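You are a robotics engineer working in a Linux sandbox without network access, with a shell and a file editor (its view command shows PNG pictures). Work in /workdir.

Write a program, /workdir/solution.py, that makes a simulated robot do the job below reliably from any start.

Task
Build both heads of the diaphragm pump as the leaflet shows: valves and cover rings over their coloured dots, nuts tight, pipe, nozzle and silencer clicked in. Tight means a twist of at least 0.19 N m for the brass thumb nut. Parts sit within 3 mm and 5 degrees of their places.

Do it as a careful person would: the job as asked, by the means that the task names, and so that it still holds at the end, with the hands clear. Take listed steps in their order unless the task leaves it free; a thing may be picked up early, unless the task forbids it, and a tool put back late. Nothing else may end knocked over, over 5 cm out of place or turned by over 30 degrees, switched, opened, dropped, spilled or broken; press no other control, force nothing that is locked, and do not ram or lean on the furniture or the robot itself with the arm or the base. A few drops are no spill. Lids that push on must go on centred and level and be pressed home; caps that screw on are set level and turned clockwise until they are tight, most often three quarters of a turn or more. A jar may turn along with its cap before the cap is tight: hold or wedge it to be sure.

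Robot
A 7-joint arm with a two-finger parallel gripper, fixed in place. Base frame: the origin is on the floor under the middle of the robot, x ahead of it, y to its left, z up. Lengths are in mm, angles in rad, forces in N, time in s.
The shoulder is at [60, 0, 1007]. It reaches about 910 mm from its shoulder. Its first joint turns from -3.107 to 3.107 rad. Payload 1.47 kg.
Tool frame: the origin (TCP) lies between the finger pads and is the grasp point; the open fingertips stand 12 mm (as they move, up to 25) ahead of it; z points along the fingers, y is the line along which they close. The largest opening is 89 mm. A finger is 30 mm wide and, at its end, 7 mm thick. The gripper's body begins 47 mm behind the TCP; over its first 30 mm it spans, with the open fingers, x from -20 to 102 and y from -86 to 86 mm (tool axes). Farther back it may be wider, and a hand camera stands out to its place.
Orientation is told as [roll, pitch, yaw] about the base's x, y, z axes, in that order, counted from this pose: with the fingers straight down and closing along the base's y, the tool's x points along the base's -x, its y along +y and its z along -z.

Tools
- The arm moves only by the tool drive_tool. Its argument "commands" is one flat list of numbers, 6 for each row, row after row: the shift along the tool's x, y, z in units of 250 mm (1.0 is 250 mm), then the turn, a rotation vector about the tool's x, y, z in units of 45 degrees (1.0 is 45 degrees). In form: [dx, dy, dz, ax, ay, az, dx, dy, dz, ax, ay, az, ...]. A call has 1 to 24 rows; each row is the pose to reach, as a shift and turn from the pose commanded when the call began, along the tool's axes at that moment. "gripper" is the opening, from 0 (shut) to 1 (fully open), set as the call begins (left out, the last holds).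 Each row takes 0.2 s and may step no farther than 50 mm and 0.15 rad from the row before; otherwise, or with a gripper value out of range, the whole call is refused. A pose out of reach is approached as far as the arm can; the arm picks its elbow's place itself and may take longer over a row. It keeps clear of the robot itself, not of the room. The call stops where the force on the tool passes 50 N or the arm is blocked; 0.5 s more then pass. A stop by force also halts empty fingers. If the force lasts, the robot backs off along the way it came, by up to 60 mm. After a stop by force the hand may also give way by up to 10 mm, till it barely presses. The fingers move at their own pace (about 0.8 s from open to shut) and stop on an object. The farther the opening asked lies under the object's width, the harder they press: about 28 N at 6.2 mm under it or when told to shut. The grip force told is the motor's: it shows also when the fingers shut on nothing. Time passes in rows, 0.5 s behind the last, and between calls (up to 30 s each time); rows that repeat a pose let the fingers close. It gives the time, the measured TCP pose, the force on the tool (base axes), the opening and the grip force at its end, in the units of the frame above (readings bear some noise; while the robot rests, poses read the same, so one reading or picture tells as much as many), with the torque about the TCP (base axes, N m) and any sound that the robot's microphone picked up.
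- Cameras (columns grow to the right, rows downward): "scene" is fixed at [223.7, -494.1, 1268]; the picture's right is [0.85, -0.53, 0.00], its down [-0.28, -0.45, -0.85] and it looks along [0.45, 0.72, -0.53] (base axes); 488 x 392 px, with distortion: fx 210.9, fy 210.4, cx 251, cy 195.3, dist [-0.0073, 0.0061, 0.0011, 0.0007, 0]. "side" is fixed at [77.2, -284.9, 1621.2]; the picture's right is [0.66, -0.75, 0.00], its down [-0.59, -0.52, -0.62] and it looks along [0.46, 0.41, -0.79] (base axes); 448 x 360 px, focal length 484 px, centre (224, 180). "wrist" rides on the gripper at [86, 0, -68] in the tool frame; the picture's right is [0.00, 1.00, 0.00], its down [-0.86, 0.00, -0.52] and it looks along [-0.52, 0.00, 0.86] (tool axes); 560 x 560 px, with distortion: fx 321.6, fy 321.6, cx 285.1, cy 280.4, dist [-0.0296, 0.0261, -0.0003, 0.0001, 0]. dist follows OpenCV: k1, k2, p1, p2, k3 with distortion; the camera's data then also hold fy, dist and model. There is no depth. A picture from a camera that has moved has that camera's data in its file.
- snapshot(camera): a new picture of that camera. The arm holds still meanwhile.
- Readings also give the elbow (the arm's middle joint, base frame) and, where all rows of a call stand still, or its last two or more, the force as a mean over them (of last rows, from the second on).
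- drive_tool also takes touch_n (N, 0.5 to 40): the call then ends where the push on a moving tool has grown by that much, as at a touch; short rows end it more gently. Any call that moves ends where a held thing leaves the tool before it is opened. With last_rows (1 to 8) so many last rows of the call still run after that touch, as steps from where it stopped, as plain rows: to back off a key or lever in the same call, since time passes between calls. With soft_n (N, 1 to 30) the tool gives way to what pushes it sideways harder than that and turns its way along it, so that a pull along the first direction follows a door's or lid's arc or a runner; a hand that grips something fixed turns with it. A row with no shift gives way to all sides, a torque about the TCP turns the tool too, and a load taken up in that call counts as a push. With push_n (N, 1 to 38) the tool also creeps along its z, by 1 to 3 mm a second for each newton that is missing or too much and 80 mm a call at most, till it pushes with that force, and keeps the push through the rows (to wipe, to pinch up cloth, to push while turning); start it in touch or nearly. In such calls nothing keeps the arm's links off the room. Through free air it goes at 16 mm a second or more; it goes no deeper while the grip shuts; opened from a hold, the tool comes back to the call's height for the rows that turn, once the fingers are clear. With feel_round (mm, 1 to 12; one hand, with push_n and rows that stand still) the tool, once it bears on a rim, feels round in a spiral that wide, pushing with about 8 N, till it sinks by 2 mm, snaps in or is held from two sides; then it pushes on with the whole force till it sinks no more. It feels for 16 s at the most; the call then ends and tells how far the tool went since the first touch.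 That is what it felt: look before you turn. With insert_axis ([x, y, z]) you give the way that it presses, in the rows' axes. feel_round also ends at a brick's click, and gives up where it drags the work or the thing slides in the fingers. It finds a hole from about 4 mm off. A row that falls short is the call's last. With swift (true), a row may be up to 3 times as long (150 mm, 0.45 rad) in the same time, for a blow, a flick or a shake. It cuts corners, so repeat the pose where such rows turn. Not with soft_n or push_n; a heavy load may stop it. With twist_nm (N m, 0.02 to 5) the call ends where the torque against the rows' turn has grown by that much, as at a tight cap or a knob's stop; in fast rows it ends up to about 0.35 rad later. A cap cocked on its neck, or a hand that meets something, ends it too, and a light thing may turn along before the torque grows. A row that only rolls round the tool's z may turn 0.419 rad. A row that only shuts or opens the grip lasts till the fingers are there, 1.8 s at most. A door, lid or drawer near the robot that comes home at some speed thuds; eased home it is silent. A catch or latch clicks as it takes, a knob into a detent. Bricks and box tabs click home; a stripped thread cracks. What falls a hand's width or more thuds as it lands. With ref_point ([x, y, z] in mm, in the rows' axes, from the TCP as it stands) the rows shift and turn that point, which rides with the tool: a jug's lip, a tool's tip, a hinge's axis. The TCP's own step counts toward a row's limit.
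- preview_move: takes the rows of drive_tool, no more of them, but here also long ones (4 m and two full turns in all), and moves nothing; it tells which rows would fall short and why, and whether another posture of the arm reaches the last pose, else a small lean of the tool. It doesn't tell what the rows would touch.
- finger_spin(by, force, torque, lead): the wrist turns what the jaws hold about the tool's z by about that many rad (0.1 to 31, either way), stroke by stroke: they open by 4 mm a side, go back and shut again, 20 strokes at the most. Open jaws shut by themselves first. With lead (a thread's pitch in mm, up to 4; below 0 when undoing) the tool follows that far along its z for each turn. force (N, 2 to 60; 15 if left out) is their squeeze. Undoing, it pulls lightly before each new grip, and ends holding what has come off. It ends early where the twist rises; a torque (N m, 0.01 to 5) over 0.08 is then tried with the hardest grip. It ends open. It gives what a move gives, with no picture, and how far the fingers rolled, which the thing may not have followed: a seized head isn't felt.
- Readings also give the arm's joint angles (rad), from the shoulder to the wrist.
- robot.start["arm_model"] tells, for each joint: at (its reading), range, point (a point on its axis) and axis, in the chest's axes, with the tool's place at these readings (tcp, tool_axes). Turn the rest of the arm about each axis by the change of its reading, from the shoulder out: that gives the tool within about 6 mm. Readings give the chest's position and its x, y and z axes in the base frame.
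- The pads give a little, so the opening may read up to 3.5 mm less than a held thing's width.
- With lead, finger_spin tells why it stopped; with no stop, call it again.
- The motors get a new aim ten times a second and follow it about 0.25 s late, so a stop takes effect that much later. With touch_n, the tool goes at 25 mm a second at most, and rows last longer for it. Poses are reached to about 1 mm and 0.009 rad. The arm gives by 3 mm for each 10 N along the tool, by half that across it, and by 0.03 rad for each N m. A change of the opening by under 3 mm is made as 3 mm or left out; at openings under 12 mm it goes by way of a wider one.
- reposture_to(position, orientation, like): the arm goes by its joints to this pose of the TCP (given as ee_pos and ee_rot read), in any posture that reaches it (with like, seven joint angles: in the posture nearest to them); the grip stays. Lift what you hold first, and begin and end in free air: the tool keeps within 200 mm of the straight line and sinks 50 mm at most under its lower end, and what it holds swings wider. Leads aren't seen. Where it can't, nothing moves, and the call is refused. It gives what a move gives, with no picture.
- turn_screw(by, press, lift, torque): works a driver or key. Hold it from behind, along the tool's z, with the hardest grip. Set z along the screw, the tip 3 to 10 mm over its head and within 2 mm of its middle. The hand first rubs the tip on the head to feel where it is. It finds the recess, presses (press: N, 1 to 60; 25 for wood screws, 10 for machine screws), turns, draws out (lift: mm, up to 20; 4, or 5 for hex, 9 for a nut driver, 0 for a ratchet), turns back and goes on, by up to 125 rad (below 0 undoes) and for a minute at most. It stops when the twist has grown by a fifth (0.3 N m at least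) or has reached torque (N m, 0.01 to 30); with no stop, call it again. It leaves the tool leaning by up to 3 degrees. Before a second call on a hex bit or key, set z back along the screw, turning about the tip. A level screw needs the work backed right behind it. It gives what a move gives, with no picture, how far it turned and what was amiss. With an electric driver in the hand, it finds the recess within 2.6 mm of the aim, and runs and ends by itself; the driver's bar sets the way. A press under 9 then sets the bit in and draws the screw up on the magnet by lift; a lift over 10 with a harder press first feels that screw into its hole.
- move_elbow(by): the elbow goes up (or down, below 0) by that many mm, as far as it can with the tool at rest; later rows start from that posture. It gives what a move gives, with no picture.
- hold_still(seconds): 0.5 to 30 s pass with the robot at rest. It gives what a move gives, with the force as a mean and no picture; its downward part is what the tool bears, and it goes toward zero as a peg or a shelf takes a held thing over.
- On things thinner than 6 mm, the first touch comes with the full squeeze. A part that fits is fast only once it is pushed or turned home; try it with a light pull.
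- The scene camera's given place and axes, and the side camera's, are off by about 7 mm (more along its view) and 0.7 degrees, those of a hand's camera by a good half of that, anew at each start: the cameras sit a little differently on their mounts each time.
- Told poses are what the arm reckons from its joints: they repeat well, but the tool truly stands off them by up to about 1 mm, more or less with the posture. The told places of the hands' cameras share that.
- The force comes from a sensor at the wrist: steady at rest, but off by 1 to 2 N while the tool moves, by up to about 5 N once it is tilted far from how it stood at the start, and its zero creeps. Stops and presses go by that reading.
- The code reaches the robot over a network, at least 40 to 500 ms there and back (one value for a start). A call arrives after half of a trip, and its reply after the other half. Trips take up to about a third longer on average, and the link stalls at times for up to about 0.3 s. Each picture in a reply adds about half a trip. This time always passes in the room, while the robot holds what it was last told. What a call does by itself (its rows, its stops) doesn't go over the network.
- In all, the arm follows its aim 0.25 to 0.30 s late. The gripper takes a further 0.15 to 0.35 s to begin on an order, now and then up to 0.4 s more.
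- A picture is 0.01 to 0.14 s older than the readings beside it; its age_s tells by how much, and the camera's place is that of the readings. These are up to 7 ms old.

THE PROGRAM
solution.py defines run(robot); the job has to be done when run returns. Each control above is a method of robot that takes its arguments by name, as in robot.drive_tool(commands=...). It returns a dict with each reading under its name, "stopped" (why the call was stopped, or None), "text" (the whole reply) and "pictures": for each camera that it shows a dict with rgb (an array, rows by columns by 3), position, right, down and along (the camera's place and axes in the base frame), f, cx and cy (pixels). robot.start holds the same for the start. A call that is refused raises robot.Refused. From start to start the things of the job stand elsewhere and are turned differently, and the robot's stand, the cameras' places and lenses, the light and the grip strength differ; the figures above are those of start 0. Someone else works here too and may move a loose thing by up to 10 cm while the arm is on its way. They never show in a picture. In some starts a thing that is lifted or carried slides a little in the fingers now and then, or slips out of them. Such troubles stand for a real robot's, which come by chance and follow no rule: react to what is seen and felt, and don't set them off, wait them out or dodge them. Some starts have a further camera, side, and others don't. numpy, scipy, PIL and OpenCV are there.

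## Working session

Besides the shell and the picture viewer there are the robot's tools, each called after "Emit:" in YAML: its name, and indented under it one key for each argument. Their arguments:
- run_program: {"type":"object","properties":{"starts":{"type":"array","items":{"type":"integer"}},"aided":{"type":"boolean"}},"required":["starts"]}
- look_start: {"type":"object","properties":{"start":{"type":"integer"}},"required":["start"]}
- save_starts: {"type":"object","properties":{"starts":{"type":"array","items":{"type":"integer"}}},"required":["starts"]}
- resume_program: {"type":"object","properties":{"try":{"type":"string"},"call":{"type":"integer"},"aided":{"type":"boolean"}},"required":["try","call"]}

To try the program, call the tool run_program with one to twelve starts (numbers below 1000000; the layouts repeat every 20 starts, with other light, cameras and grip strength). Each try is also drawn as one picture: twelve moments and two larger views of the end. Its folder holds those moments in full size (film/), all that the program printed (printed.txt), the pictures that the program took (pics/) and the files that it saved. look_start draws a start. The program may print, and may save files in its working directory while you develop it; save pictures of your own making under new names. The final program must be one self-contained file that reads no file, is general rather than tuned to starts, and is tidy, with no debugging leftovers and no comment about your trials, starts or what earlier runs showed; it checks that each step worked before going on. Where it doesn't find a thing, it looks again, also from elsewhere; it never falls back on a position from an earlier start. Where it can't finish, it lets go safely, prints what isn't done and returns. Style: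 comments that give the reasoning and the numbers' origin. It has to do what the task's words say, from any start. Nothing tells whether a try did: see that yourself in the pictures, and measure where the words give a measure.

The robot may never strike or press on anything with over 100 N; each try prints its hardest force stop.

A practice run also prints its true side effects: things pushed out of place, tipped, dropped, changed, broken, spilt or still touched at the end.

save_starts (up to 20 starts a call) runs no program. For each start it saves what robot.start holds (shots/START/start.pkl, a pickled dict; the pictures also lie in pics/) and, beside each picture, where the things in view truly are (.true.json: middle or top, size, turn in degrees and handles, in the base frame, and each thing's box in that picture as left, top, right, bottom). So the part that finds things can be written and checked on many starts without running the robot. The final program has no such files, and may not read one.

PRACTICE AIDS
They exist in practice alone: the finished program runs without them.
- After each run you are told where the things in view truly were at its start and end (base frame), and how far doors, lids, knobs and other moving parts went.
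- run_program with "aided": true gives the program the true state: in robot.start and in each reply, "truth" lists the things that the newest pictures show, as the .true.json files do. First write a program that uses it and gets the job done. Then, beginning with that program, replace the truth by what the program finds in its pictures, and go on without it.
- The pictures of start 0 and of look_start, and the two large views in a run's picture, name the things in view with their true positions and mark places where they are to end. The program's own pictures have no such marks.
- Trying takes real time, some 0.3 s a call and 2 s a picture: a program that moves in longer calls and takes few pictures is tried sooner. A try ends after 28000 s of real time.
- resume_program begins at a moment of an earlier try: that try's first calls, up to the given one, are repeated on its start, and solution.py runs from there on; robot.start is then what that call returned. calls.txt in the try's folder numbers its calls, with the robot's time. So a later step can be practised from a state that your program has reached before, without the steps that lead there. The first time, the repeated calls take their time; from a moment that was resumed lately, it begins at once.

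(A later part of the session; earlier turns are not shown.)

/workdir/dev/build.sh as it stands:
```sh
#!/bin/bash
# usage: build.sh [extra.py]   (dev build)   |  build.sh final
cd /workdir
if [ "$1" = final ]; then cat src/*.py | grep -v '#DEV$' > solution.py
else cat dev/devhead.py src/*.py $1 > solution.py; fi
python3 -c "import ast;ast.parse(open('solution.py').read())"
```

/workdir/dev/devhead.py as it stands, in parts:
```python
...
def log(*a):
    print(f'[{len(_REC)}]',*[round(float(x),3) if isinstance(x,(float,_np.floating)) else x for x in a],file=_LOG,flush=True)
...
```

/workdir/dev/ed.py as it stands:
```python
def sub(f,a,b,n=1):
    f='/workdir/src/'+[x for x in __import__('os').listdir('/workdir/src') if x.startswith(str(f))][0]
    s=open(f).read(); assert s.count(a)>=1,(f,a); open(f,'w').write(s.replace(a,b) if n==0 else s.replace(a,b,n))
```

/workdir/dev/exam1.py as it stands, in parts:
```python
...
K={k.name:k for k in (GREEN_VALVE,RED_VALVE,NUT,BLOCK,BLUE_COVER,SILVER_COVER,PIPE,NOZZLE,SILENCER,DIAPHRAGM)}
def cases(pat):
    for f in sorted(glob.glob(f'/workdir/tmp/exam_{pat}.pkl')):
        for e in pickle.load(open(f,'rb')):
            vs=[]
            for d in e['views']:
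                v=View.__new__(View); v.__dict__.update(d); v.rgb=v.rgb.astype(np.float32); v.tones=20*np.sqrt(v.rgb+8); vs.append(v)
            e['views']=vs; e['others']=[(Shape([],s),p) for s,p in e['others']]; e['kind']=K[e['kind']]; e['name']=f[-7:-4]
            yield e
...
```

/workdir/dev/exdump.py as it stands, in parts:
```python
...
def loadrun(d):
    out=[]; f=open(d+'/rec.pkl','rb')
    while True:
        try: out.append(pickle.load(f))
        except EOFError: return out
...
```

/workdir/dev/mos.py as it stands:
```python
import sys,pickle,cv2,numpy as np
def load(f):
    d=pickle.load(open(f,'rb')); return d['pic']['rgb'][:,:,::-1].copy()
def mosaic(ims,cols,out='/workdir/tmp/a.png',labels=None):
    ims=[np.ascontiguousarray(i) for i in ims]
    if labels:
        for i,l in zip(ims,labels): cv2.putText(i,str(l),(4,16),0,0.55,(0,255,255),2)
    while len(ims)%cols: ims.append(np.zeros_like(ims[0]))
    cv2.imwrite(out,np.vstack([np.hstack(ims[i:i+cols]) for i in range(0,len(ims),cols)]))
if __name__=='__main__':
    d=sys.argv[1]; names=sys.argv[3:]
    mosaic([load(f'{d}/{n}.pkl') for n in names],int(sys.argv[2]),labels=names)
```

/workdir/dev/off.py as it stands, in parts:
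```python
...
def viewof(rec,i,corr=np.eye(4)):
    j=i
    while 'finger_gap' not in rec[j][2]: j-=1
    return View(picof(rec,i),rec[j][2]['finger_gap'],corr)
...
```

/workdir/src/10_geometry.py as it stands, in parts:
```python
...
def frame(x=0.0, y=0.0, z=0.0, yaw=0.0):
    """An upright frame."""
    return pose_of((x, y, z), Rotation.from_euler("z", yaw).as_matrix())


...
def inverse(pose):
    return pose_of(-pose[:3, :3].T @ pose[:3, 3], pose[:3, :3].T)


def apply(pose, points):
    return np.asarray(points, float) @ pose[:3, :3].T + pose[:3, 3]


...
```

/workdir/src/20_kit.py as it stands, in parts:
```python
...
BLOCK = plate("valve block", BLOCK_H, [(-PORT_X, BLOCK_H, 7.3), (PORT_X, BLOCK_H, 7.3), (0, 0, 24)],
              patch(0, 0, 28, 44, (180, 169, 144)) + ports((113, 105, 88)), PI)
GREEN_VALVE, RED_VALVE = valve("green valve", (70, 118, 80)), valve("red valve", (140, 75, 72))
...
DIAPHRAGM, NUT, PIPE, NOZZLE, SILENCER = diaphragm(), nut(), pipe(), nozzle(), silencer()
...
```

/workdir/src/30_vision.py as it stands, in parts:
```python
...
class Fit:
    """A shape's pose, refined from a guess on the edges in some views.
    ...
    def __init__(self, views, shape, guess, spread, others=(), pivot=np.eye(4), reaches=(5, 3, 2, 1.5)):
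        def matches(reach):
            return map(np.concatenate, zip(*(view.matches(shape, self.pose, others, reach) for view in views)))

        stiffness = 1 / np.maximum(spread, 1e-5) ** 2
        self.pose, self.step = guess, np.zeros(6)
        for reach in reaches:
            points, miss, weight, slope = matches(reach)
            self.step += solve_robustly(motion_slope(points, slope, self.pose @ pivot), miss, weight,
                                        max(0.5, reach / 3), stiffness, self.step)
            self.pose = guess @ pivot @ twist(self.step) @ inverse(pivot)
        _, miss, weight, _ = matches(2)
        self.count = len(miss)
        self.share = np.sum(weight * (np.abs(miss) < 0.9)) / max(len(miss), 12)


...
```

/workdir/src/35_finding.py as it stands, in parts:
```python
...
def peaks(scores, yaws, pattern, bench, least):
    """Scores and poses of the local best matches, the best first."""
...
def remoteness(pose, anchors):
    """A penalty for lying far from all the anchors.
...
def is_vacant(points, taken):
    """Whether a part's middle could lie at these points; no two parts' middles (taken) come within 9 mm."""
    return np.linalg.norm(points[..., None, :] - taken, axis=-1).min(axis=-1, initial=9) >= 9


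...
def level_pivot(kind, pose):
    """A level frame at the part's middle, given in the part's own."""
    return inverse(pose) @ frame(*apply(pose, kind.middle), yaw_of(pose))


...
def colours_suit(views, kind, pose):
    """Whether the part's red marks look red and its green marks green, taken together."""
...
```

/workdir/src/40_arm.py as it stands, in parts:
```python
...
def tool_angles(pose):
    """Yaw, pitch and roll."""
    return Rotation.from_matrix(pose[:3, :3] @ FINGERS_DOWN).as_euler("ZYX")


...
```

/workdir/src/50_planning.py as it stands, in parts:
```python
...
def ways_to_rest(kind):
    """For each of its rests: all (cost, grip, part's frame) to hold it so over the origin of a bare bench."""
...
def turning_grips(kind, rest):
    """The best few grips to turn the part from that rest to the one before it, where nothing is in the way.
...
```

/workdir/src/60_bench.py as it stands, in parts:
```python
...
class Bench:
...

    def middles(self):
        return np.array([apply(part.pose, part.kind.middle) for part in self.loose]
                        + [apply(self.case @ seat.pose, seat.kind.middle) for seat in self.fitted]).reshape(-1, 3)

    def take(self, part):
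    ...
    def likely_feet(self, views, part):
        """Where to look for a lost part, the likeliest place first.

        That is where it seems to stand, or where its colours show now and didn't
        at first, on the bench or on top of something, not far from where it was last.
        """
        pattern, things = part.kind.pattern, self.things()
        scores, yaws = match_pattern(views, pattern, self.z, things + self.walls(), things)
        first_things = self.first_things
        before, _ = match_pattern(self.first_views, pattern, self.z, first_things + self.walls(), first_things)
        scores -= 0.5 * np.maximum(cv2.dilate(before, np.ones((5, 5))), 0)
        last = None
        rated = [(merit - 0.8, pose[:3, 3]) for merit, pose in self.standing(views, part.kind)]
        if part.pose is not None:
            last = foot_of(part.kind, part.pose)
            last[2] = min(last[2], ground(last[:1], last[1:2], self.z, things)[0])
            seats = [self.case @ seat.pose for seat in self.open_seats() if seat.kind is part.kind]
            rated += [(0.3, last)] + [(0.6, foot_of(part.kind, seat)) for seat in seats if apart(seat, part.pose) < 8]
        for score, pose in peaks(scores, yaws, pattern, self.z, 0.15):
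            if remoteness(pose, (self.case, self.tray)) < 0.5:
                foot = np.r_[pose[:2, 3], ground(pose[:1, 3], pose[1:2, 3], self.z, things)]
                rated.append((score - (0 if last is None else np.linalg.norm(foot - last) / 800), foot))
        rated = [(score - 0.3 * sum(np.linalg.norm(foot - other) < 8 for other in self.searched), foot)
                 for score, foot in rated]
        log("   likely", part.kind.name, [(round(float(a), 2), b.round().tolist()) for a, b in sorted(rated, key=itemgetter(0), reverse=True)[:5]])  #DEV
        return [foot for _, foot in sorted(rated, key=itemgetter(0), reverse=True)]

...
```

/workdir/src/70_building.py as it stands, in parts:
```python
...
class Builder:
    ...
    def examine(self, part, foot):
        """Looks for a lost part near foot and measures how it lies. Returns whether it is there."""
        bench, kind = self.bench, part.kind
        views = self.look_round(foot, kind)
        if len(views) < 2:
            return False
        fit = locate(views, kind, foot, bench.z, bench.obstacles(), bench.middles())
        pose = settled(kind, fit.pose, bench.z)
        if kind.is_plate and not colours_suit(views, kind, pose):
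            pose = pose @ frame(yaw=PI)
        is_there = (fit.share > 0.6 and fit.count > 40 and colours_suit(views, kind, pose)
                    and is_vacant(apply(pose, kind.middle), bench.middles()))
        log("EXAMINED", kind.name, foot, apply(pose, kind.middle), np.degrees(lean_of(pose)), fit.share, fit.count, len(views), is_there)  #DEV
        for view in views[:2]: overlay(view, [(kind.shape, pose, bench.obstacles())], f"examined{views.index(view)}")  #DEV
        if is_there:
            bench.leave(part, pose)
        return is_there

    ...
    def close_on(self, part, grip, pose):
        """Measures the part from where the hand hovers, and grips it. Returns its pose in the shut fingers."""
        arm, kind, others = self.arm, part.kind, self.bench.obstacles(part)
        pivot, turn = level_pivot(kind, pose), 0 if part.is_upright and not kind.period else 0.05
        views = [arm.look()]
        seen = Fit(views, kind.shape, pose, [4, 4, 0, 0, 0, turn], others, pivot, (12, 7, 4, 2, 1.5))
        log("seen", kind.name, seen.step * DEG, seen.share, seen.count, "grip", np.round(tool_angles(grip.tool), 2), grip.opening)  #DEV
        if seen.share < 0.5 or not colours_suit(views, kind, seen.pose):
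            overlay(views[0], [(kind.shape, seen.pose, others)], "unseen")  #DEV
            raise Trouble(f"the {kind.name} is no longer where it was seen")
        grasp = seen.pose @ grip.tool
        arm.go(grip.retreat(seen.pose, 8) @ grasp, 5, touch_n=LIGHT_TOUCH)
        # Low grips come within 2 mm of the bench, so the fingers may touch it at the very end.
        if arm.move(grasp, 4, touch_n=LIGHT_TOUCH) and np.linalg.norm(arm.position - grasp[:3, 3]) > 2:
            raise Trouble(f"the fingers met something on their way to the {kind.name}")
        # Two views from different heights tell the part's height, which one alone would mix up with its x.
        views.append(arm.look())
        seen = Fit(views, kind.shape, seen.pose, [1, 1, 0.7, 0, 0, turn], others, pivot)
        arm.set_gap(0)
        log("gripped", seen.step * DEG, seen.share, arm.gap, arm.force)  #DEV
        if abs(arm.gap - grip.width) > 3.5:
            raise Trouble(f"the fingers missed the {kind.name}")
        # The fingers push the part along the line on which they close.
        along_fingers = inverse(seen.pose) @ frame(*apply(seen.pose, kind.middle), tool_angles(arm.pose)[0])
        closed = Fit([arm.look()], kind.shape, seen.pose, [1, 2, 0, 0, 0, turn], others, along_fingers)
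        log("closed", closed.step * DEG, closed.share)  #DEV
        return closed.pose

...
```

```bash
cd /workdir && grep -n "seen green" runs/027_start198/log.txt | cut -c1-160 && cat > dev/exam3.py <<'EOF'
import sys; sys.path.insert(0,'/workdir/dev')
from exam1 import *
import re
for name,run in (('198','027_start198'),('174','026_start174'),('194','027_start194')):
    e=next(cases('*'+name)); corr=inverse(e['views'][0].told)@e['views'][0].camera
    rec=loadrun(run)
    for l in open(f'/workdir/runs/{run}/log.txt'):
        m=re.match(r'\[(\d+)\] seen (green valve|red valve|thumb nut) \[.*\] ([0-9.]+) \d+ grip \[(.*)\]',l)
        if not m or float(m[3])>0.7: continue
        i=int(m[1]); k=K[m[2]]; v=viewof(rec,i,corr)
        # part is under the hovering fingers
        best=None
        for dx,dy in product((-8,0,8),repeat=2):
            g=frame(v.tool[0,3]+dx,v.tool[1,3]+dy,e['z'])
            f=Fit([v],k.shape,g,[4,4,0,0,0,0],(),level_pivot(k,g),(12,7,4,2,1.5))
            if best is None or f.share>best.share: best=f
        ch=np.mean([Fit([v],k.shape,frame(x,y)@best.pose,[1]*6,(),reaches=()).share for x,y in product((-5,5),repeat=2)])
        print(name,i,m[2],m[3],'refit %.2f chance %.2f'%(best.share,ch),best.pose[:3,3])
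EOF
python3 dev/exam3.py
```

```text
332:[276] seen green valve [-0.45  0.65 -0.   -0.    0.   -0.  ] 0.701 199 grip [1.57 0.   0.  ] 26
377:[312] seen green valve [ 0.01  0.5  -0.   -0.    0.    0.  ] 0.468 199 grip [1.57 0.   0.  ] 26
461:[391] seen green valve [ 0.12  0.47  0.   -0.    0.    0.  ] 0.472 199 grip [1.57 0.   0.  ] 26
546:[471] seen green valve [-0.05  0.19 -0.   -0.   -0.    0.  ] 0.558 199 grip [1.57 0.   0.  ] 26
198 312 green valve 0.468 refit 0.47 chance 0.08 [276.99 439.81 720.45]
198 391 green valve 0.472 refit 0.49 chance 0.07 [276.64 439.65 720.45]
198 471 green valve 0.558 refit 0.57 chance 0.07 [276.86 439.75 720.45]
198 511 red valve 0.644 refit 0.64 chance 0.11 [242.96 412.7  720.45]
198 631 thumb nut 0.649 refit 0.66 chance 0.08 [643.29 484.51 720.45]
198 669 thumb nut 0.665 refit 0.66 chance 0.11 [680.66 100.24 720.45]
198 757 thumb nut 0.671 refit 0.68 chance 0.11 [383.77 568.62 720.45]
198 805 thumb nut 0.631 refit 0.67 chance 0.12 [291.57 486.25 720.45]
174 378 green valve 0.385 refit 0.39 chance 0.25 [535.57 681.26 719.69]
194 285 red valve 0.048 refit 0.08 chance 0.04 [ 327.11 -211.51  720.5 ]
194 697 thumb nut 0.479 refit 0.57 chance 0.25 [393.85  16.18 720.5 ]
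194 777 thumb nut 0.543 refit 0.57 chance 0.29 [398.21  16.27 720.5 ]
194 877 thumb nut 0.662 refit 0.28 chance 0.18 [ 495.54 -190.45  720.5 ]
```

```bash
cd /workdir && cat > tmp/e1.py <<'EOF'
import sys; sys.path.insert(0,'dev')
from ed import sub
sub(30,'''        def matches(reach):
            return map(np.concatenate, zip(*(view.matches(shape, self.pose, others, reach) for view in views)))

        stiffness = 1 / np.maximum(spread, 1e-5) ** 2
        self.pose, self.step = guess, np.zeros(6)
        for reach in reaches:
            points, miss, weight, slope = matches(reach)
''','''        self.views, self.shape, self.others = views, shape, others
        stiffness = 1 / np.maximum(spread, 1e-5) ** 2
        self.pose, self.step = guess, np.zeros(6)
        for reach in reaches:
            points, miss, weight, slope = self.matches(self.pose, reach)
''')
sub(30,'''        _, miss, weight, _ = matches(2)
        self.count = len(miss)
        self.share = np.sum(weight * (np.abs(miss) < 0.9)) / max(len(miss), 12)
''','''        self.share, self.count = self.share_and_count(self.pose)

    def matches(self, pose, reach):
        return map(np.concatenate, zip(*(view.matches(self.shape, pose, self.others, reach) for view in self.views)))

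    def share_and_count(self, pose):
        _, miss, weight, _ = self.matches(pose, 2)
        return np.sum(weight * (np.abs(miss) < 0.9)) / max(len(miss), 12), len(miss)

    def stands_out(self):
        """Whether the share is clearly more than the shape finds by chance, a little to the side.

        Chance gives about 0.1 on the bare bench, 0.3 among things and 0.5 on a speckled floor.
        """
        beside = [self.share_and_count(frame(x, y) @ self.pose)[0] for x, y in product((-5, 5), repeat=2)]
        return self.share > np.mean(beside) + 0.27
''')
sub(70,'''        is_there = (fit.share > 0.6 and fit.count > 40 and colours_suit(views, kind, pose)
''','''        is_there = (fit.share > 0.55 and fit.count > 40 and fit.stands_out() and colours_suit(views, kind, pose)
''')
sub(70,'''        if seen.share < 0.5 or not colours_suit(views, kind, seen.pose):
''','''        # In the hand's shadow, a dark part may show less than half of its edges.
        if not (seen.share > 0.5 or seen.stands_out()) or not colours_suit(views, kind, seen.pose):
''')
sub(60,'''    def middles(self):
        return np.array([apply(part.pose, part.kind.middle) for part in self.loose]
                        + [apply(self.case @ seat.pose, seat.kind.middle) for seat in self.fitted]).reshape(-1, 3)
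''','''    def middles(self, wanted=None):
        """Those of the loose and the fitted parts, or of one kind of them."""
        known = ([(part.kind, part.pose) for part in self.loose]
                 + [(seat.kind, self.case @ seat.pose) for seat in self.fitted])
        return np.array([apply(pose, kind.middle) for kind, pose in known if wanted in (None, kind)]).reshape(-1, 3)
''')
sub(60,'''        for score, pose in peaks(scores, yaws, pattern, self.z, 0.15):
            if remoteness(pose, (self.case, self.tray)) < 0.5:
''','''        twins = self.middles(part.kind)[:, :2]
        for score, pose in peaks(scores, yaws, pattern, self.z, 0.15):
            if remoteness(pose, (self.case, self.tray)) < 0.5 and is_vacant(pose[:2, 3], twins):
''')
EOF
python3 tmp/e1.py && cat > dev/exam4.py <<'EOF'
import sys; sys.path.insert(0,'/workdir/dev')
from exam1 import *
for e in cases('*'):
    k=e['kind']
    if e['share']<0.45: continue
    f=Fit(e['views'],k.shape,e['pose'],[1]*6,e['others'],reaches=())
    ok=f.share>0.55 and f.stands_out()
    if not ok: print(e['name'],e['call'],k.name,apply(e['pose'],k.middle).round(),round(f.share,2),f.stands_out())
EOF
python3 dev/exam4.py; python3 - <<'EOF'
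import sys; sys.path.insert(0,'/workdir/dev')
from off import *
print(is_vacant(np.array([1.,2]),np.zeros((0,2))), is_vacant(np.array([1.,2]),np.zeros((1,2))))
for k in (GREEN_VALVE,NUT,DIAPHRAGM,NOZZLE,SILENCER,PIPE,BLOCK):
    for rest in range(1,len(k.rests)):
        after,before=ways_to_rest(k)[rest-1:rest+1]
        for g in turning_grips(k,rest)[:2]:
            print(k.name,rest,[np.degrees(tool_angles(next(p for c,gg,p in w if gg is g)@g.tool)).round().tolist() for w in (before,after)])
EOF
```

```text
174 455 green valve [540. 695. 736.] 0.51 True
174 599 green valve [547. 688. 730.] 0.5 False
174 987 green valve [548. 689. 729.] 0.5 False
174 1193 green valve [549. 369. 749.] 0.48 True
174 1307 green valve [540. 675. 732.] 0.45 False
174 1451 green valve [540. 699. 738.] 0.51 False
174 1621 green valve [547. 700. 730.] 0.49 False
181 443 diaphragm [ 232. -139.  740.] 0.6 False
True False
green valve 1 [[-90.0, 57.0, -0.0], [-90.0, -22.0, 0.0]]
green valve 1 [[-90.0, 51.0, 0.0], [-90.0, -28.0, 0.0]]
thumb nut 1 [[-90.0, 51.0, 0.0], [-90.0, -28.0, 0.0]]
thumb nut 1 [[-90.0, 57.0, -0.0], [-90.0, -22.0, 0.0]]
thumb nut 2 [[90.0, 61.0, 0.0], [-90.0, -18.0, -0.0]]
thumb nut 2 [[90.0, 61.0, 0.0], [-90.0, -18.0, -0.0]]
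diaphragm 1 [[-90.0, 60.0, -0.0], [90.0, -9.0, 0.0]]
diaphragm 1 [[-90.0, 69.0, -0.0], [90.0, 0.0, 0.0]]
diaphragm 2 [[-90.0, 66.0, 0.0], [-90.0, -39.0, 0.0]]
diaphragm 2 [[-90.0, 66.0, 0.0], [-90.0, -39.0, 0.0]]
nozzle 1 [[-90.0, 61.0, -0.0], [90.0, -39.0, 0.0]]
nozzle 1 [[-90.0, 67.0, -0.0], [90.0, -33.0, 0.0]]
silencer 1 [[-90.0, 51.0, 0.0], [90.0, -39.0, 0.0]]
silencer 1 [[-90.0, 57.0, -0.0], [90.0, -33.0, 0.0]]
silencer 2 [[90.0, -42.0, 0.0], [90.0, 48.0, 0.0]]
silencer 2 [[90.0, -42.0, 0.0], [90.0, 48.0, 0.0]]
pipe 1 [[-90.0, 61.0, -0.0], [90.0, -39.0, 0.0]]
pipe 1 [[-90.0, 61.0, -0.0], [90.0, -39.0, 0.0]]
valve block 1 [[-90.0, 64.0, -0.0], [90.0, -26.0, 0.0]]
valve block 1 [[-90.0, 64.0, -0.0], [90.0, -26.0, 0.0]]
valve block 2 [[-90.0, 43.0, 0.0], [-90.0, -47.0, -0.0]]
valve block 2 [[-90.0, 43.0, 0.0], [-90.0, -47.0, -0.0]]
```

```bash
cd /workdir && cat src/*.py | grep -v '#DEV$' | awk 'length>120{print FILENAME": "NR": "length}' ; dev/build.sh && wc -l solution.py && cp -r src tmp/src_028
```

```text
2233 solution.py
```

Emit:
run_program:
  starts: [212,218,200,201,202,203,204,205,206,207,209,214]

```text
start 212: the program ran to its end; ended at 2612 s after 1244 calls; force stops 0; side effects: none; picture: runs/028_start212/film.png
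truly, at the start (base frame, mm): pump crankcase middle [580.0, 37.0, 784.0], turned 78.0 degrees; black diaphragm middle [661.0, 318.0, 736.0], turned -108.0 degrees; cream valve block middle [401.0, -135.0, 732.0], turned 129.0 degrees; green check valve middle [540.0, 430.0, 730.0], turned 128.0 degrees; red check valve middle [497.0, 231.0, 730.0], turned -128.0 degrees; blue head cover middle [623.0, -213.0, 734.0], turned -102.0 degrees; black diaphragm middle [641.0, 257.0, 736.0], turned -108.0 degrees; cream valve block middle [446.0, -241.0, 732.0], turned -69.0 degrees; green check valve middle [704.0, 411.0, 730.0], turned -156.0 degrees; red check valve middle [414.0, 256.0, 730.0], turned -170.0 degrees; silver head cover middle [545.0, -129.0, 734.0], turned -90.0 degrees; brass thumb nut middle [802.0, 308.0, 727.0], turned -3.0 degrees; brass thumb nut middle [496.0, 429.0, 727.0], turned 86.0 degrees; brass thumb nut middle [450.0, 214.0, 727.0], turned 109.0 degrees; brass thumb nut middle [398.0, 306.0, 727.0], turned -163.0 degrees; copper bridge pipe middle [583.0, 255.0, 751.0], turned -108.0 degrees
truly, at the end (base frame, mm): pump crankcase middle [580.0, 37.0, 784.0], turned 78.0 degrees; black diaphragm middle [640.0, 81.0, 785.0], turned -126.0 degrees; cream valve block middle [617.0, -27.0, 798.0], turned 78.0 degrees; green check valve middle [614.0, -40.0, 811.0], turned -177.0 degrees; red check valve middle [620.0, -13.0, 811.0], turned -169.0 degrees; blue head cover middle [617.0, -26.0, 824.0], turned 78.0 degrees; black diaphragm middle [617.0, -27.0, 785.0], turned -94.0 degrees; cream valve block middle [640.0, 80.0, 798.0], turned -101.0 degrees; green check valve middle [637.0, 67.0, 811.0], turned -144.0 degrees; red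 check valve middle [643.0, 94.0, 811.0], turned 148.0 degrees; silver head cover middle [640.0, 81.0, 824.0], turned 78.0 degrees; brass thumb nut middle [605.0, 88.0, 845.0], turned 77.0 degrees; brass thumb nut middle [675.0, 73.0, 845.0], turned 33.0 degrees; brass thumb nut middle [652.0, -34.0, 845.0], turned 62.0 degrees; brass thumb nut middle [582.0, -20.0, 845.0], turned 141.0 degrees; copper bridge pipe middle [629.0, 27.0, 852.0], turned -102.0 degrees
Trouble: the red valve is no longer where it was seen. Looking again.
Trouble: the part slipped out of the fingers. Looking again.
Trouble: a move was stopped: stopped in row 6: the force on the tool changed by as much as was asked; the commanded pose now lies on the row's line, as far along as the tool got. Looking again.

start 218: the program ran to its end; ended at 2980 s after 1545 calls; force stops 0; side effects: none; picture: runs/028_start218/film.png
truly, at the start (base frame, mm): pump crankcase middle [671.0, 311.0, 784.0], turned -46.0 degrees; black diaphragm middle [474.0, 555.0, 736.0], turned -45.0 degrees; cream valve block middle [664.0, 83.0, 732.0], turned -23.0 degrees; green check valve middle [277.0, 439.0, 730.0], turned 127.0 degrees; red check valve middle [577.0, 379.0, 730.0], turned 68.0 degrees; blue head cover middle [794.0, 38.0, 734.0], turned -45.0 degrees; black diaphragm middle [520.0, 510.0, 736.0], turned -45.0 degrees; cream valve block middle [504.0, 222.0, 732.0], turned 61.0 degrees; green check valve middle [431.0, 286.0, 730.0], turned -118.0 degrees; red check valve middle [243.0, 412.0, 730.0], turned -53.0 degrees; silver head cover middle [816.0, 255.0, 734.0], turned -32.0 degrees; brass thumb nut middle [408.0, 346.0, 727.0], turned -57.0 degrees; brass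 thumb nut middle [292.0, 485.0, 727.0], turned -41.0 degrees; brass thumb nut middle [644.0, 484.0, 727.0], turned -81.0 degrees; brass thumb nut middle [384.0, 567.0, 727.0], turned -122.0 degrees; copper bridge pipe middle [494.0, 457.0, 751.0], turned -45.0 degrees
truly, at the end (base frame, mm): pump crankcase middle [671.0, 311.0, 784.0], turned -46.0 degrees; black diaphragm middle [673.0, 237.0, 785.0], turned -64.0 degrees; cream valve block middle [673.0, 236.0, 798.0], turned -47.0 degrees; green check valve middle [587.0, 326.0, 811.0], turned 16.0 degrees; blue head cover middle [597.0, 316.0, 824.0], turned -47.0 degrees; black diaphragm middle [597.0, 316.0, 785.0], turned -56.0 degrees; cream valve block middle [597.0, 316.0, 798.0], turned 134.0 degrees; green check valve middle [664.0, 247.0, 811.0], turned -111.0 degrees; red check valve middle [682.0, 226.0, 811.0], turned -167.0 degrees; silver head cover middle [777.0, 292.0, 734.0], turned -35.0 degrees; brass thumb nut middle [408.0, 346.0, 727.0], turned -57.0 degrees; brass thumb nut middle [292.0, 485.0, 727.0], turned -41.0 degrees; brass thumb nut middle [644.0, 484.0, 727.0], turned -81.0 degrees; brass thumb nut middle [384.0, 567.0, 727.0], turned -122.0 degrees; copper bridge pipe middle [494.0, 457.0, 751.0], turned -45.0 degrees; green inlet nozzle middle [562.0, 467.0, 747.0], turned -45.0 degrees
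Trouble: the silver cover is no longer where it was seen. Looking again.
Trouble: the part slipped out of the fingers. Looking again.
Not done: the silver cover at (55, 0) on the crankcase.
Not done: the thumb nut at (-55, -36) on the crankcase.
Not done: the thumb nut at (-55, 36) on the crankcase.
Not done: the thumb nut at (55, -36) on the crankcase.
Not done: the thumb nut at (55, 36) on the crankcase.
Not done: the pipe at (0, 0) on the crankcase.
Not done: the nozzle at (-69, 0) on the crankcase.
Not done: the silencer at (69, 0) on the crankcase.

start 200: the program ran to its end; ended at 1928 s after 852 calls; force stops 0; side effects: none; picture: runs/028_start200/film.png
truly, at the start (base frame, mm): pump crankcase middle [574.0, 88.0, 784.0], turned -117.0 degrees; black diaphragm middle [592.0, 447.0, 736.0], turned -79.0 degrees; cream valve block middle [450.0, -75.0, 732.0], turned -90.0 degrees; green check valve middle [694.0, 314.0, 730.0], turned -173.0 degrees; red check valve middle [681.0, 260.0, 730.0], turned 150.0 degrees; blue head cover middle [630.0, -175.0, 734.0], turned -85.0 degrees; black diaphragm middle [603.0, 384.0, 736.0], turned -79.0 degrees; cream valve block middle [491.0, -172.0, 732.0], turned -17.0 degrees; green check valve middle [386.0, 187.0, 730.0], turned 161.0 degrees; red check valve middle [470.0, 352.0, 730.0], turned 2.0 degrees; silver head cover middle [580.0, -75.0, 734.0], turned -90.0 degrees; brass thumb nut middle [379.0, 10.0, 727.0], turned -87.0 degrees; brass thumb nut middle [495.0, 534.0, 727.0], turned 54.0 degrees; brass thumb nut middle [468.0, 289.0, 727.0], turned 30.0 degrees; brass thumb nut middle [745.0, 449.0, 727.0], turned 21.0 degrees; copper bridge pipe middle [553.0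, 355.0, 751.0], turned -79.0 degrees
truly, at the end (base frame, mm): pump crankcase middle [574.0, 88.0, 784.0], turned -117.0 degrees; black diaphragm middle [553.0, 159.0, 785.0], turned -139.0 degrees; cream valve block middle [504.0, 61.0, 798.0], turned -118.0 degrees; green check valve middle [511.0, 74.0, 811.0], turned -155.0 degrees; red check valve middle [498.0, 49.0, 811.0], turned 94.0 degrees; blue head cover middle [554.0, 159.0, 824.0], turned -117.0 degrees; black diaphragm middle [504.0, 61.0, 785.0], turned -108.0 degrees; cream valve block middle [554.0, 159.0, 798.0], turned 64.0 degrees; green check valve middle [560.0, 172.0, 811.0], turned 102.0 degrees; red check valve middle [548.0, 146.0, 811.0], turned 28.0 degrees; silver head cover middle [505.0, 61.0, 824.0], turned -117.0 degrees; brass thumb nut middle [472.0, 77.0, 845.0], turned -79.0 degrees; brass thumb nut middle [585.0, 143.0, 845.0], turned 10.0 degrees; brass thumb nut middle [536.0, 45.0, 845.0], turned -15.0 degrees; brass thumb nut middle [522.0, 175.0, 845.0], turned 20.0 degrees; copper bridge pipe middle [530.0, 110.0, 852.0], turned -117.0 degrees

start 201: the program ran to its end; ended at 2192 s after 943 calls; force stops 0; side effects: none; picture: runs/028_start201/film.png
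truly, at the start (base frame, mm): pump crankcase middle [461.0, -58.0, 784.0], turned 10.0 degrees; black diaphragm middle [528.0, 257.0, 736.0], turned -90.0 degrees; cream valve block middle [323.0, -260.0, 732.0], turned 5.0 degrees; green check valve middle [405.0, 187.0, 730.0], turned -120.0 degrees; red check valve middle [351.0, 87.0, 730.0], turned -10.0 degrees; blue head cover middle [492.0, -326.0, 734.0], turned -111.0 degrees; black diaphragm middle [528.0, 193.0, 736.0], turned -90.0 degrees; cream valve block middle [304.0, -88.0, 732.0], turned 178.0 degrees; green check valve middle [337.0, 188.0, 730.0], turned 90.0 degrees; red check valve middle [287.0, -8.0, 730.0], turned -11.0 degrees; silver head cover middle [477.0, -224.0, 734.0], turned -97.0 degrees; brass thumb nut middle [654.0, 244.0, 727.0], turned 161.0 degrees; brass thumb nut middle [608.0, 150.0, 727.0], turned -106.0 degrees; brass thumb nut middle [401.0, 251.0, 727.0], turned -159.0 degrees; brass thumb nut middle [297.0, 168.0, 727.0], turned -117.0 degrees; copper bridge pipe middle [473.0, 174.0, 751.0], turned -90.0 degrees
truly, at the end (base frame, mm): pump crankcase middle [461.0, -58.0, 784.0], turned 10.0 degrees; black diaphragm middle [524.0, -98.0, 785.0], turned 166.0 degrees; cream valve block middle [524.0, -98.0, 798.0], turned 9.0 degrees; green check valve middle [510.0, -100.0, 811.0], turned -125.0 degrees; red check valve middle [430.0, -114.0, 811.0], turned -107.0 degrees; blue head cover middle [416.0, -116.0, 824.0], turned 10.0 degrees; black diaphragm middle [415.0, -117.0, 785.0], turned -161.0 degrees; cream valve block middle [416.0, -117.0, 798.0], turned -170.0 degrees; green check valve middle [402.0, -119.0, 811.0], turned 63.0 degrees; red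 check valve middle [538.0, -96.0, 811.0], turned -121.0 degrees; silver head cover middle [524.0, -98.0, 824.0], turned 9.0 degrees; brass thumb nut middle [530.0, -133.0, 845.0], turned 113.0 degrees; brass thumb nut middle [410.0, -82.0, 845.0], turned 138.0 degrees; brass thumb nut middle [518.0, -63.0, 845.0], turned 158.0 degrees; brass thumb nut middle [421.0, -152.0, 845.0], turned 167.0 degrees; copper bridge pipe middle [470.0, -107.0, 852.0], turned -170.0 degrees
Trouble: the valve block is no longer where it was seen. Looking again.

start 202: the program ran to its end; ended at 2405 s after 1006 calls; force stops 0; side effects: none; picture: runs/028_start202/film.png
truly, at the start (base frame, mm): pump crankcase middle [539.0, -12.0, 784.0], turned -91.0 degrees; black diaphragm middle [585.0, 286.0, 736.0], turned -89.0 degrees; cream valve block middle [379.0, -194.0, 732.0], turned -83.0 degrees; green check valve middle [333.0, 65.0, 730.0], turned 31.0 degrees; red check valve middle [372.0, 219.0, 730.0], turned -4.0 degrees; blue head cover middle [584.0, -328.0, 734.0], turned -119.0 degrees; black diaphragm middle [586.0, 222.0, 736.0], turned -89.0 degrees; cream valve block middle [406.0, -287.0, 732.0], turned 78.0 degrees; green check valve middle [314.0, -22.0, 730.0], turned 5.0 degrees; red check valve middle [388.0, 71.0, 730.0], turned -48.0 degrees; silver head cover middle [524.0, -218.0, 734.0], turned -75.0 degrees; brass thumb nut middle [358.0, 137.0, 727.0], turned 26.0 degrees; brass thumb nut middle [373.0, 262.0, 727.0], turned -121.0 degrees; brass thumb nut middle [368.0, -47.0, 727.0], turned 170.0 degrees; brass thumb nut middle [411.0, -111.0, 727.0], turned -18.0 degrees; copper bridge pipe middle [532.0, 202.0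, 751.0], turned -89.0 degrees
truly, at the end (base frame, mm): pump crankcase middle [539.0, -12.0, 784.0], turned -91.0 degrees; black diaphragm middle [489.0, 44.0, 785.0], turned -113.0 degrees; cream valve block middle [489.0, 43.0, 798.0], turned -90.0 degrees; green check valve middle [489.0, -53.0, 811.0], turned 8.0 degrees; red check valve middle [488.0, -81.0, 811.0], turned -170.0 degrees; blue head cover middle [490.0, 43.0, 824.0], turned -91.0 degrees; black diaphragm middle [488.0, -67.0, 785.0], turned -98.0 degrees; cream valve block middle [488.0, -67.0, 798.0], turned 88.0 degrees; green check valve middle [490.0, 57.0, 811.0], turned 101.0 degrees; red check valve middle [490.0, 29.0, 811.0], turned -57.0 degrees; silver head cover middle [489.0, -67.0, 824.0], turned -91.0 degrees; brass thumb nut middle [452.0, -66.0, 845.0], turned -13.0 degrees; brass thumb nut middle [525.0, 43.0, 845.0], turned -162.0 degrees; brass thumb nut middle [454.0, 44.0, 845.0], turned -23.0 degrees; brass thumb nut middle [523.0, -67.0, 845.0], turned -71.0 degrees; copper bridge pipe middle [489.0, -12.0, 852.0], turned 89.0 degrees
Trouble: the valve block is no longer where it was seen. Looking again.
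Trouble: the part slipped out of the fingers. Looking again.

start 203: the program ran to its end; ended at 2237 s after 1032 calls; force stops 0; side effects: none; picture: runs/028_start203/film.png
truly, at the start (base frame, mm): pump crankcase middle [560.0, 13.0, 784.0], turned -90.0 degrees; black diaphragm middle [561.0, 365.0, 736.0], turned -90.0 degrees; cream valve block middle [394.0, 68.0, 732.0], turned 152.0 degrees; green check valve middle [391.0, 228.0, 730.0], turned -106.0 degrees; red check valve middle [433.0, 249.0, 730.0], turned -25.0 degrees; blue head cover middle [470.0, -244.0, 734.0], turned -95.0 degrees; black diaphragm middle [560.0, 301.0, 736.0], turned -90.0 degrees; cream valve block middle [418.0, -133.0, 732.0], turned -72.0 degrees; green check valve middle [640.0, 206.0, 730.0], turned -163.0 degrees; red check valve middle [745.0, 346.0, 730.0], turned 86.0 degrees; silver head cover middle [549.0, -149.0, 734.0], turned -78.0 degrees; brass thumb nut middle [453.0, 158.0, 727.0], turned -122.0 degrees; brass thumb nut middle [541.0, 442.0, 727.0], turned 24.0 degrees; brass thumb nut middle [339.0, 388.0, 727.0], turned -139.0 degrees; brass thumb nut middle [541.0, 166.0, 727.0], turned -80.0 degrees; copper bridge pipe middle [505.0, 282.0, 751.0], turned -90.0 degrees
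truly, at the end (base frame, mm): pump crankcase middle [560.0, 13.0, 784.0], turned -90.0 degrees; black diaphragm middle [510.0, -42.0, 785.0], turned -128.0 degrees; cream valve block middle [510.0, -42.0, 798.0], turned 88.0 degrees; green check valve middle [511.0, 82.0, 811.0], turned -143.0 degrees; red check valve middle [510.0, 54.0, 811.0], turned 28.0 degrees; blue head cover middle [511.0, 68.0, 824.0], turned -90.0 degrees; black diaphragm middle [510.0, 68.0, 785.0], turned -83.0 degrees; cream valve block middle [510.0, 68.0, 798.0], turned -91.0 degrees; green check valve middle [510.0, -28.0, 811.0], turned 174.0 degrees; red check valve middle [510.0, -56.0, 811.0], turned -22.0 degrees; silver head cover middle [510.0, -42.0, 824.0], turned -91.0 degrees; brass thumb nut middle [546.0, 68.0, 845.0], turned 129.0 degrees; brass thumb nut middle [545.0, -42.0, 845.0], turned -38.0 degrees; brass thumb nut middle [475.0, 68.0, 845.0], turned 163.0 degrees; brass thumb nut middle [474.0, -42.0, 845.0], turned 170.0 degrees; copper bridge pipe middle [510.0, 13.0, 852.0], turned -90.0 degrees
Trouble: the red valve is no longer where it was seen. Looking again.
Trouble: the part slipped out of the fingers. Looking again.

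start 204: the program ran to its end; ended at 2000 s after 913 calls; force stops 0; side effects: none; picture: runs/028_start204/film.png
truly, at the start (base frame, mm): pump crankcase middle [500.0, 50.0, 784.0], turned -90.0 degrees; black diaphragm middle [492.0, 369.0, 736.0], turned -83.0 degrees; cream valve block middle [328.0, -31.0, 732.0], turned -116.0 degrees; green check valve middle [289.0, 355.0, 730.0], turned -134.0 degrees; red check valve middle [293.0, 235.0, 730.0], turned -2.0 degrees; blue head cover middle [508.0, -207.0, 734.0], turned -97.0 degrees; black diaphragm middle [499.0, 305.0, 736.0], turned -83.0 degrees; cream valve block middle [358.0, -210.0, 732.0], turned 112.0 degrees; green check valve middle [299.0, 191.0, 730.0], turned 104.0 degrees; red check valve middle [654.0, 417.0, 730.0], turned 38.0 degrees; silver head cover middle [475.0, -107.0, 734.0], turned -103.0 degrees; brass thumb nut middle [281.0, 85.0, 727.0], turned 88.0 degrees; brass thumb nut middle [420.0, 171.0, 727.0], turned -144.0 degrees; brass thumb nut middle [467.0, 473.0, 727.0], turned -56.0 degrees; brass thumb nut middle [366.0, 261.0, 727.0], turned -28.0 degrees; copper bridge pipe middle [447.0, 280.0, 751.0], turned -83.0 degrees
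truly, at the end (base frame, mm): pump crankcase middle [500.0, 50.0, 784.0], turned -90.0 degrees; black diaphragm middle [450.0, 105.0, 785.0], turned -112.0 degrees; cream valve block middle [450.0, -5.0, 798.0], turned -91.0 degrees; green check valve middle [450.0, 119.0, 811.0], turned -101.0 degrees; red check valve middle [450.0, 91.0, 811.0], turned -49.0 degrees; blue head cover middle [451.0, 105.0, 824.0], turned -90.0 degrees; black diaphragm middle [450.0, -5.0, 785.0], turned -97.0 degrees; cream valve block middle [450.0, 106.0, 798.0], turned 90.0 degrees; green check valve middle [451.0, 9.0, 811.0], turned 37.0 degrees; red check valve middle [450.0, -19.0, 811.0], turned -90.0 degrees; silver head cover middle [451.0, -5.0, 824.0], turned -90.0 degrees; brass thumb nut middle [414.0, -5.0, 845.0], turned 43.0 degrees; brass thumb nut middle [485.0, -5.0, 845.0], turned 106.0 degrees; brass thumb nut middle [414.0, 105.0, 845.0], turned -104.0 degrees; brass thumb nut middle [485.0, 105.0, 845.0], turned -65.0 degrees; copper bridge pipe middle [450.0, 50.0, 852.0], turned -90.0 degrees

start 205: the program ran to its end; ended at 2025 s after 862 calls; force stops 0; side effects: none; picture: runs/028_start205/film.png
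truly, at the start (base frame, mm): pump crankcase middle [600.0, 65.0, 784.0], turned -90.0 degrees; black diaphragm middle [651.0, 381.0, 736.0], turned -92.0 degrees; cream valve block middle [424.0, -47.0, 732.0], turned 142.0 degrees; green check valve middle [502.0, 244.0, 730.0], turned -130.0 degrees; red check valve middle [460.0, 51.0, 730.0], turned -105.0 degrees; blue head cover middle [601.0, -221.0, 734.0], turned -115.0 degrees; black diaphragm middle [649.0, 317.0, 736.0], turned -92.0 degrees; cream valve block middle [450.0, -169.0, 732.0], turned -61.0 degrees; green check valve middle [451.0, 337.0, 730.0], turned 27.0 degrees; red check valve middle [432.0, 104.0, 730.0], turned 113.0 degrees; silver head cover middle [608.0, -114.0, 734.0], turned -107.0 degrees; brass thumb nut middle [525.0, 193.0, 727.0], turned 147.0 degrees; brass thumb nut middle [486.0, 432.0, 727.0], turned 151.0 degrees; brass thumb nut middle [632.0, 464.0, 727.0], turned 151.0 degrees; brass thumb nut middle [404.0, 331.0, 727.0], turned 127.0 degrees; copper bridge pipe middle [594.0, 300.0, 751.0], turned -92.0 degrees
truly, at the end (base frame, mm): pump crankcase middle [600.0, 65.0, 784.0], turned -90.0 degrees; black diaphragm middle [550.0, 10.0, 785.0], turned -113.0 degrees; cream valve block middle [550.0, 11.0, 798.0], turned 90.0 degrees; green check valve middle [550.0, 134.0, 811.0], turned -75.0 degrees; red check valve middle [551.0, -4.0, 811.0], turned -99.0 degrees; blue head cover middle [550.0, 120.0, 824.0], turned -90.0 degrees; black diaphragm middle [550.0, 120.0, 785.0], turned -82.0 degrees; cream valve block middle [550.0, 121.0, 798.0], turned -90.0 degrees; green check valve middle [551.0, 24.0, 811.0], turned 86.0 degrees; red check valve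 middle [550.0, 106.0, 811.0], turned 57.0 degrees; silver head cover middle [551.0, 10.0, 824.0], turned -90.0 degrees; brass thumb nut middle [586.0, 10.0, 845.0], turned 39.0 degrees; brass thumb nut middle [515.0, 10.0, 845.0], turned 93.0 degrees; brass thumb nut middle [585.0, 120.0, 845.0], turned 128.0 degrees; brass thumb nut middle [514.0, 120.0, 845.0], turned 77.0 degrees; copper bridge pipe middle [551.0, 65.0, 852.0], turned -90.0 degrees

start 206: the program ran to its end; ended at 2280 s after 1035 calls; force stops 1, the hardest at 50 N; side effects: none; picture: runs/028_start206/film.png
truly, at the start (base frame, mm): pump crankcase middle [602.0, -78.0, 784.0], turned -1.0 degrees; black diaphragm middle [640.0, 266.0, 736.0], turned -96.0 degrees; cream valve block middle [449.0, -204.0, 732.0], turned -82.0 degrees; green check valve middle [482.0, 88.0, 730.0], turned -125.0 degrees; red check valve middle [552.0, 333.0, 730.0], turned -22.0 degrees; blue head cover middle [621.0, -314.0, 734.0], turned -98.0 degrees; black diaphragm middle [633.0, 202.0, 736.0], turned -96.0 degrees; cream valve block middle [444.0, -331.0, 732.0], turned 147.0 degrees; green check valve middle [408.0, -41.0, 730.0], turned 148.0 degrees; red check valve middle [479.0, -61.0, 730.0], turned -149.0 degrees; silver head cover middle [620.0, -233.0, 734.0], turned -85.0 degrees; brass thumb nut middle [473.0, 35.0, 727.0], turned 125.0 degrees; brass thumb nut middle [538.0, -239.0, 727.0], turned -81.0 degrees; brass thumb nut middle [435.0, -106.0, 727.0], turned -175.0 degrees; brass thumb nut middle [408.0, 102.0, 727.0], turned -119.0 degrees; copper bridge pipe middle [576.0, 189.0, 751.0], turned -96.0 degrees
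truly, at the end (base frame, mm): pump crankcase middle [602.0, -78.0, 784.0], turned -1.0 degrees; black diaphragm middle [656.0, -129.0, 785.0], turned 154.0 degrees; cream valve block middle [546.0, -128.0, 798.0], turned 179.0 degrees; green check valve middle [642.0, -129.0, 811.0], turned 101.0 degrees; red check valve middle [670.0, -129.0, 811.0], turned -102.0 degrees; blue head cover middle [547.0, -127.0, 824.0], turned -1.0 degrees; black diaphragm middle [546.0, -127.0, 785.0], turned -173.0 degrees; cream valve block middle [656.0, -129.0, 798.0], turned 179.0 degrees; green check valve middle [533.0, -127.0, 811.0], turned 147.0 degrees; red check valve middle [561.0, -128.0, 811.0], turned -180.0 degrees; silver head cover middle [657.0, -128.0, 824.0], turned -1.0 degrees; brass thumb nut middle [546.0, -92.0, 845.0], turned 97.0 degrees; brass thumb nut middle [656.0, -164.0, 845.0], turned -17.0 degrees; brass thumb nut middle [656.0, -93.0, 845.0], turned 134.0 degrees; brass thumb nut middle [546.0, -163.0, 845.0], turned -161.0 degrees; copper bridge pipe middle [602.0, -128.0, 852.0], turned 180.0 degrees
Trouble: the part slipped out of the fingers. Looking again.
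Trouble: the valve block is no longer where it was seen. Looking again.

start 207: the program ran to its end; ended at 2235 s after 1033 calls; force stops 0; side effects: none; picture: runs/028_start207/film.png
truly, at the start (base frame, mm): pump crankcase middle [595.0, 77.0, 784.0], turned -101.0 degrees; black diaphragm middle [631.0, 441.0, 736.0], turned -94.0 degrees; cream valve block middle [443.0, -77.0, 732.0], turned -91.0 degrees; green check valve middle [511.0, 430.0, 730.0], turned 93.0 degrees; red check valve middle [620.0, 519.0, 730.0], turned 35.0 degrees; blue head cover middle [551.0, -152.0, 734.0], turned -82.0 degrees; black diaphragm middle [626.0, 377.0, 736.0], turned -94.0 degrees; cream valve block middle [435.0, -176.0, 732.0], turned 60.0 degrees; green check valve middle [376.0, 97.0, 730.0], turned -81.0 degrees; red check valve middle [431.0, 35.0, 730.0], turned -106.0 degrees; silver head cover middle [580.0, -75.0, 734.0], turned -90.0 degrees; brass thumb nut middle [469.0, 331.0, 727.0], turned 127.0 degrees; brass thumb nut middle [428.0, 123.0, 727.0], turned 58.0 degrees; brass thumb nut middle [579.0, 224.0, 727.0], turned 143.0 degrees; brass thumb nut middle [425.0, -9.0, 727.0], turned 40.0 degrees; copper bridge pipe middle [570.0, 361.0, 751.0], turned -94.0 degrees
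truly, at the end (base frame, mm): pump crankcase middle [595.0, 77.0, 784.0], turned -101.0 degrees; black diaphragm middle [556.0, 141.0, 785.0], turned -124.0 degrees; cream valve block middle [535.0, 33.0, 798.0], turned -101.0 degrees; green check valve middle [538.0, 46.0, 811.0], turned 159.0 degrees; red check valve middle [553.0, 127.0, 811.0], turned 2.0 degrees; blue head cover middle [556.0, 141.0, 824.0], turned -101.0 degrees; black diaphragm middle [535.0, 32.0, 785.0], turned -93.0 degrees; cream valve block middle [556.0, 141.0, 798.0], turned 79.0 degrees; green check valve middle [559.0, 155.0, 811.0], turned -112.0 degrees; red check valve middle [533.0, 19.0, 811.0], turned -90.0 degrees; silver head cover middle [535.0, 33.0, 824.0], turned -100.0 degrees; brass thumb nut middle [591.0, 134.0, 845.0], turned 91.0 degrees; brass thumb nut middle [570.0, 26.0, 845.0], turned -114.0 degrees; brass thumb nut middle [521.0, 147.0, 845.0], turned 69.0 degrees; brass thumb nut middle [501.0, 39.0, 845.0], turned 42.0 degrees; copper bridge pipe middle [546.0, 87.0, 852.0], turned -102.0 degrees
Trouble: a move was stopped: stopped in row 6: the force on the tool changed by as much as was asked; the commanded pose now lies on the row's line, as far along as the tool got. Looking again.

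start 209: the program ran to its end; ended at 2161 s after 1020 calls; force stops 1, the hardest at 50 N; side effects: none; picture: runs/028_start209/film.png
truly, at the start (base frame, mm): pump crankcase middle [450.0, 65.0, 784.0], turned 89.0 degrees; black diaphragm middle [458.0, 385.0, 736.0], turned -87.0 degrees; cream valve block middle [283.0, -10.0, 732.0], turned 53.0 degrees; green check valve middle [286.0, 191.0, 730.0], turned 18.0 degrees; red check valve middle [511.0, 200.0, 730.0], turned -144.0 degrees; blue head cover middle [542.0, -174.0, 734.0], turned -97.0 degrees; black diaphragm middle [462.0, 321.0, 736.0], turned -87.0 degrees; cream valve block middle [243.0, 110.0, 732.0], turned 6.0 degrees; green check valve middle [325.0, 343.0, 730.0], turned -146.0 degrees; red check valve middle [445.0, 180.0, 730.0], turned 170.0 degrees; silver head cover middle [392.0, -111.0, 734.0], turned -88.0 degrees; brass thumb nut middle [533.0, 418.0, 727.0], turned -87.0 degrees; brass thumb nut middle [282.0, 368.0, 727.0], turned 124.0 degrees; brass thumb nut middle [222.0, 296.0, 727.0], turned -154.0 degrees; brass thumb nut middle [243.0, 511.0, 727.0], turned -167.0 degrees; copper bridge pipe middle [408.0, 299.0, 751.0], turned -87.0 degrees
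truly, at the end (base frame, mm): pump crankcase middle [450.0, 65.0, 784.0], turned 89.0 degrees; black diaphragm middle [501.0, 119.0, 785.0], turned -113.0 degrees; cream valve block middle [501.0, 120.0, 798.0], turned 89.0 degrees; green check valve middle [501.0, 106.0, 811.0], turned 70.0 degrees; red check valve middle [501.0, 134.0, 811.0], turned 126.0 degrees; blue head cover middle [500.0, 10.0, 824.0], turned 89.0 degrees; black diaphragm middle [499.0, 10.0, 785.0], turned -79.0 degrees; cream valve block middle [499.0, 10.0, 798.0], turned -91.0 degrees; green check valve middle [499.0, -4.0, 811.0], turned -57.0 degrees; red check valve middle [500.0, 24.0, 811.0], turned 64.0 degrees; silver head cover middle [501.0, 120.0, 824.0], turned 89.0 degrees; brass thumb nut middle [535.0, 9.0, 845.0], turned -146.0 degrees; brass thumb nut middle [464.0, 10.0, 845.0], turned 59.0 degrees; brass thumb nut middle [536.0, 119.0, 845.0], turned 163.0 degrees; brass thumb nut middle [465.0, 120.0, 845.0], turned 129.0 degrees; copper bridge pipe middle [501.0, 65.0, 852.0], turned -91.0 degrees
Trouble: a move was stopped: the force on the tool passed its limit at 50 N (the readings are from after the stop); the commanded pose is now the measured one. Looking again.

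start 214: the program ran to its end; ended at 1945 s after 883 calls; force stops 0; side effects: none; picture: runs/028_start214/film.png
truly, at the start (base frame, mm): pump crankcase middle [552.0, -93.0, 784.0], turned -4.0 degrees; black diaphragm middle [578.0, 207.0, 736.0], turned -90.0 degrees; cream valve block middle [397.0, -78.0, 732.0], turned 177.0 degrees; green check valve middle [429.0, 135.0, 730.0], turned 101.0 degrees; red check valve middle [418.0, 39.0, 730.0], turned 176.0 degrees; blue head cover middle [616.0, -359.0, 734.0], turned -94.0 degrees; black diaphragm middle [578.0, 143.0, 736.0], turned -90.0 degrees; cream valve block middle [367.0, -351.0, 732.0], turned 93.0 degrees; green check valve middle [311.0, -61.0, 730.0], turned 179.0 degrees; red check valve middle [338.0, -206.0, 730.0], turned 45.0 degrees; silver head cover middle [554.0, -268.0, 734.0], turned -97.0 degrees; brass thumb nut middle [395.0, 222.0, 727.0], turned 5.0 degrees; brass thumb nut middle [341.0, 45.0, 727.0], turned -132.0 degrees; brass thumb nut middle [455.0, 83.0, 727.0], turned 20.0 degrees; brass thumb nut middle [361.0, 141.0, 727.0], turned 83.0 degrees; copper bridge pipe middle [523.0, 124.0, 751.0], turned -90.0 degrees
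truly, at the end (base frame, mm): pump crankcase middle [552.0, -93.0, 784.0], turned -4.0 degrees; black diaphragm middle [604.0, -147.0, 785.0], turned 161.0 degrees; cream valve block middle [494.0, -140.0, 798.0], turned 176.0 degrees; green check valve middle [481.0, -138.0, 811.0], turned 75.0 degrees; red check valve middle [508.0, -140.0, 811.0], turned 74.0 degrees; blue head cover middle [495.0, -139.0, 824.0], turned -4.0 degrees; black diaphragm middle [494.0, -139.0, 785.0], turned -176.0 degrees; cream valve block middle [604.0, -147.0, 798.0], turned -5.0 degrees; green check valve middle [590.0, -146.0, 811.0], turned -171.0 degrees; red check valve middle [618.0, -148.0, 811.0], turned -12.0 degrees; silver head cover middle [604.0, -147.0, 824.0], turned -5.0 degrees; brass thumb nut middle [492.0, -175.0, 845.0], turned -44.0 degrees; brass thumb nut middle [601.0, -182.0, 845.0], turned -165.0 degrees; brass thumb nut middle [606.0, -112.0, 845.0], turned -18.0 degrees; brass thumb nut middle [497.0, -104.0, 845.0], turned 35.0 degrees; copper bridge pipe middle [549.0, -143.0, 852.0], turned 176.0 degrees
```

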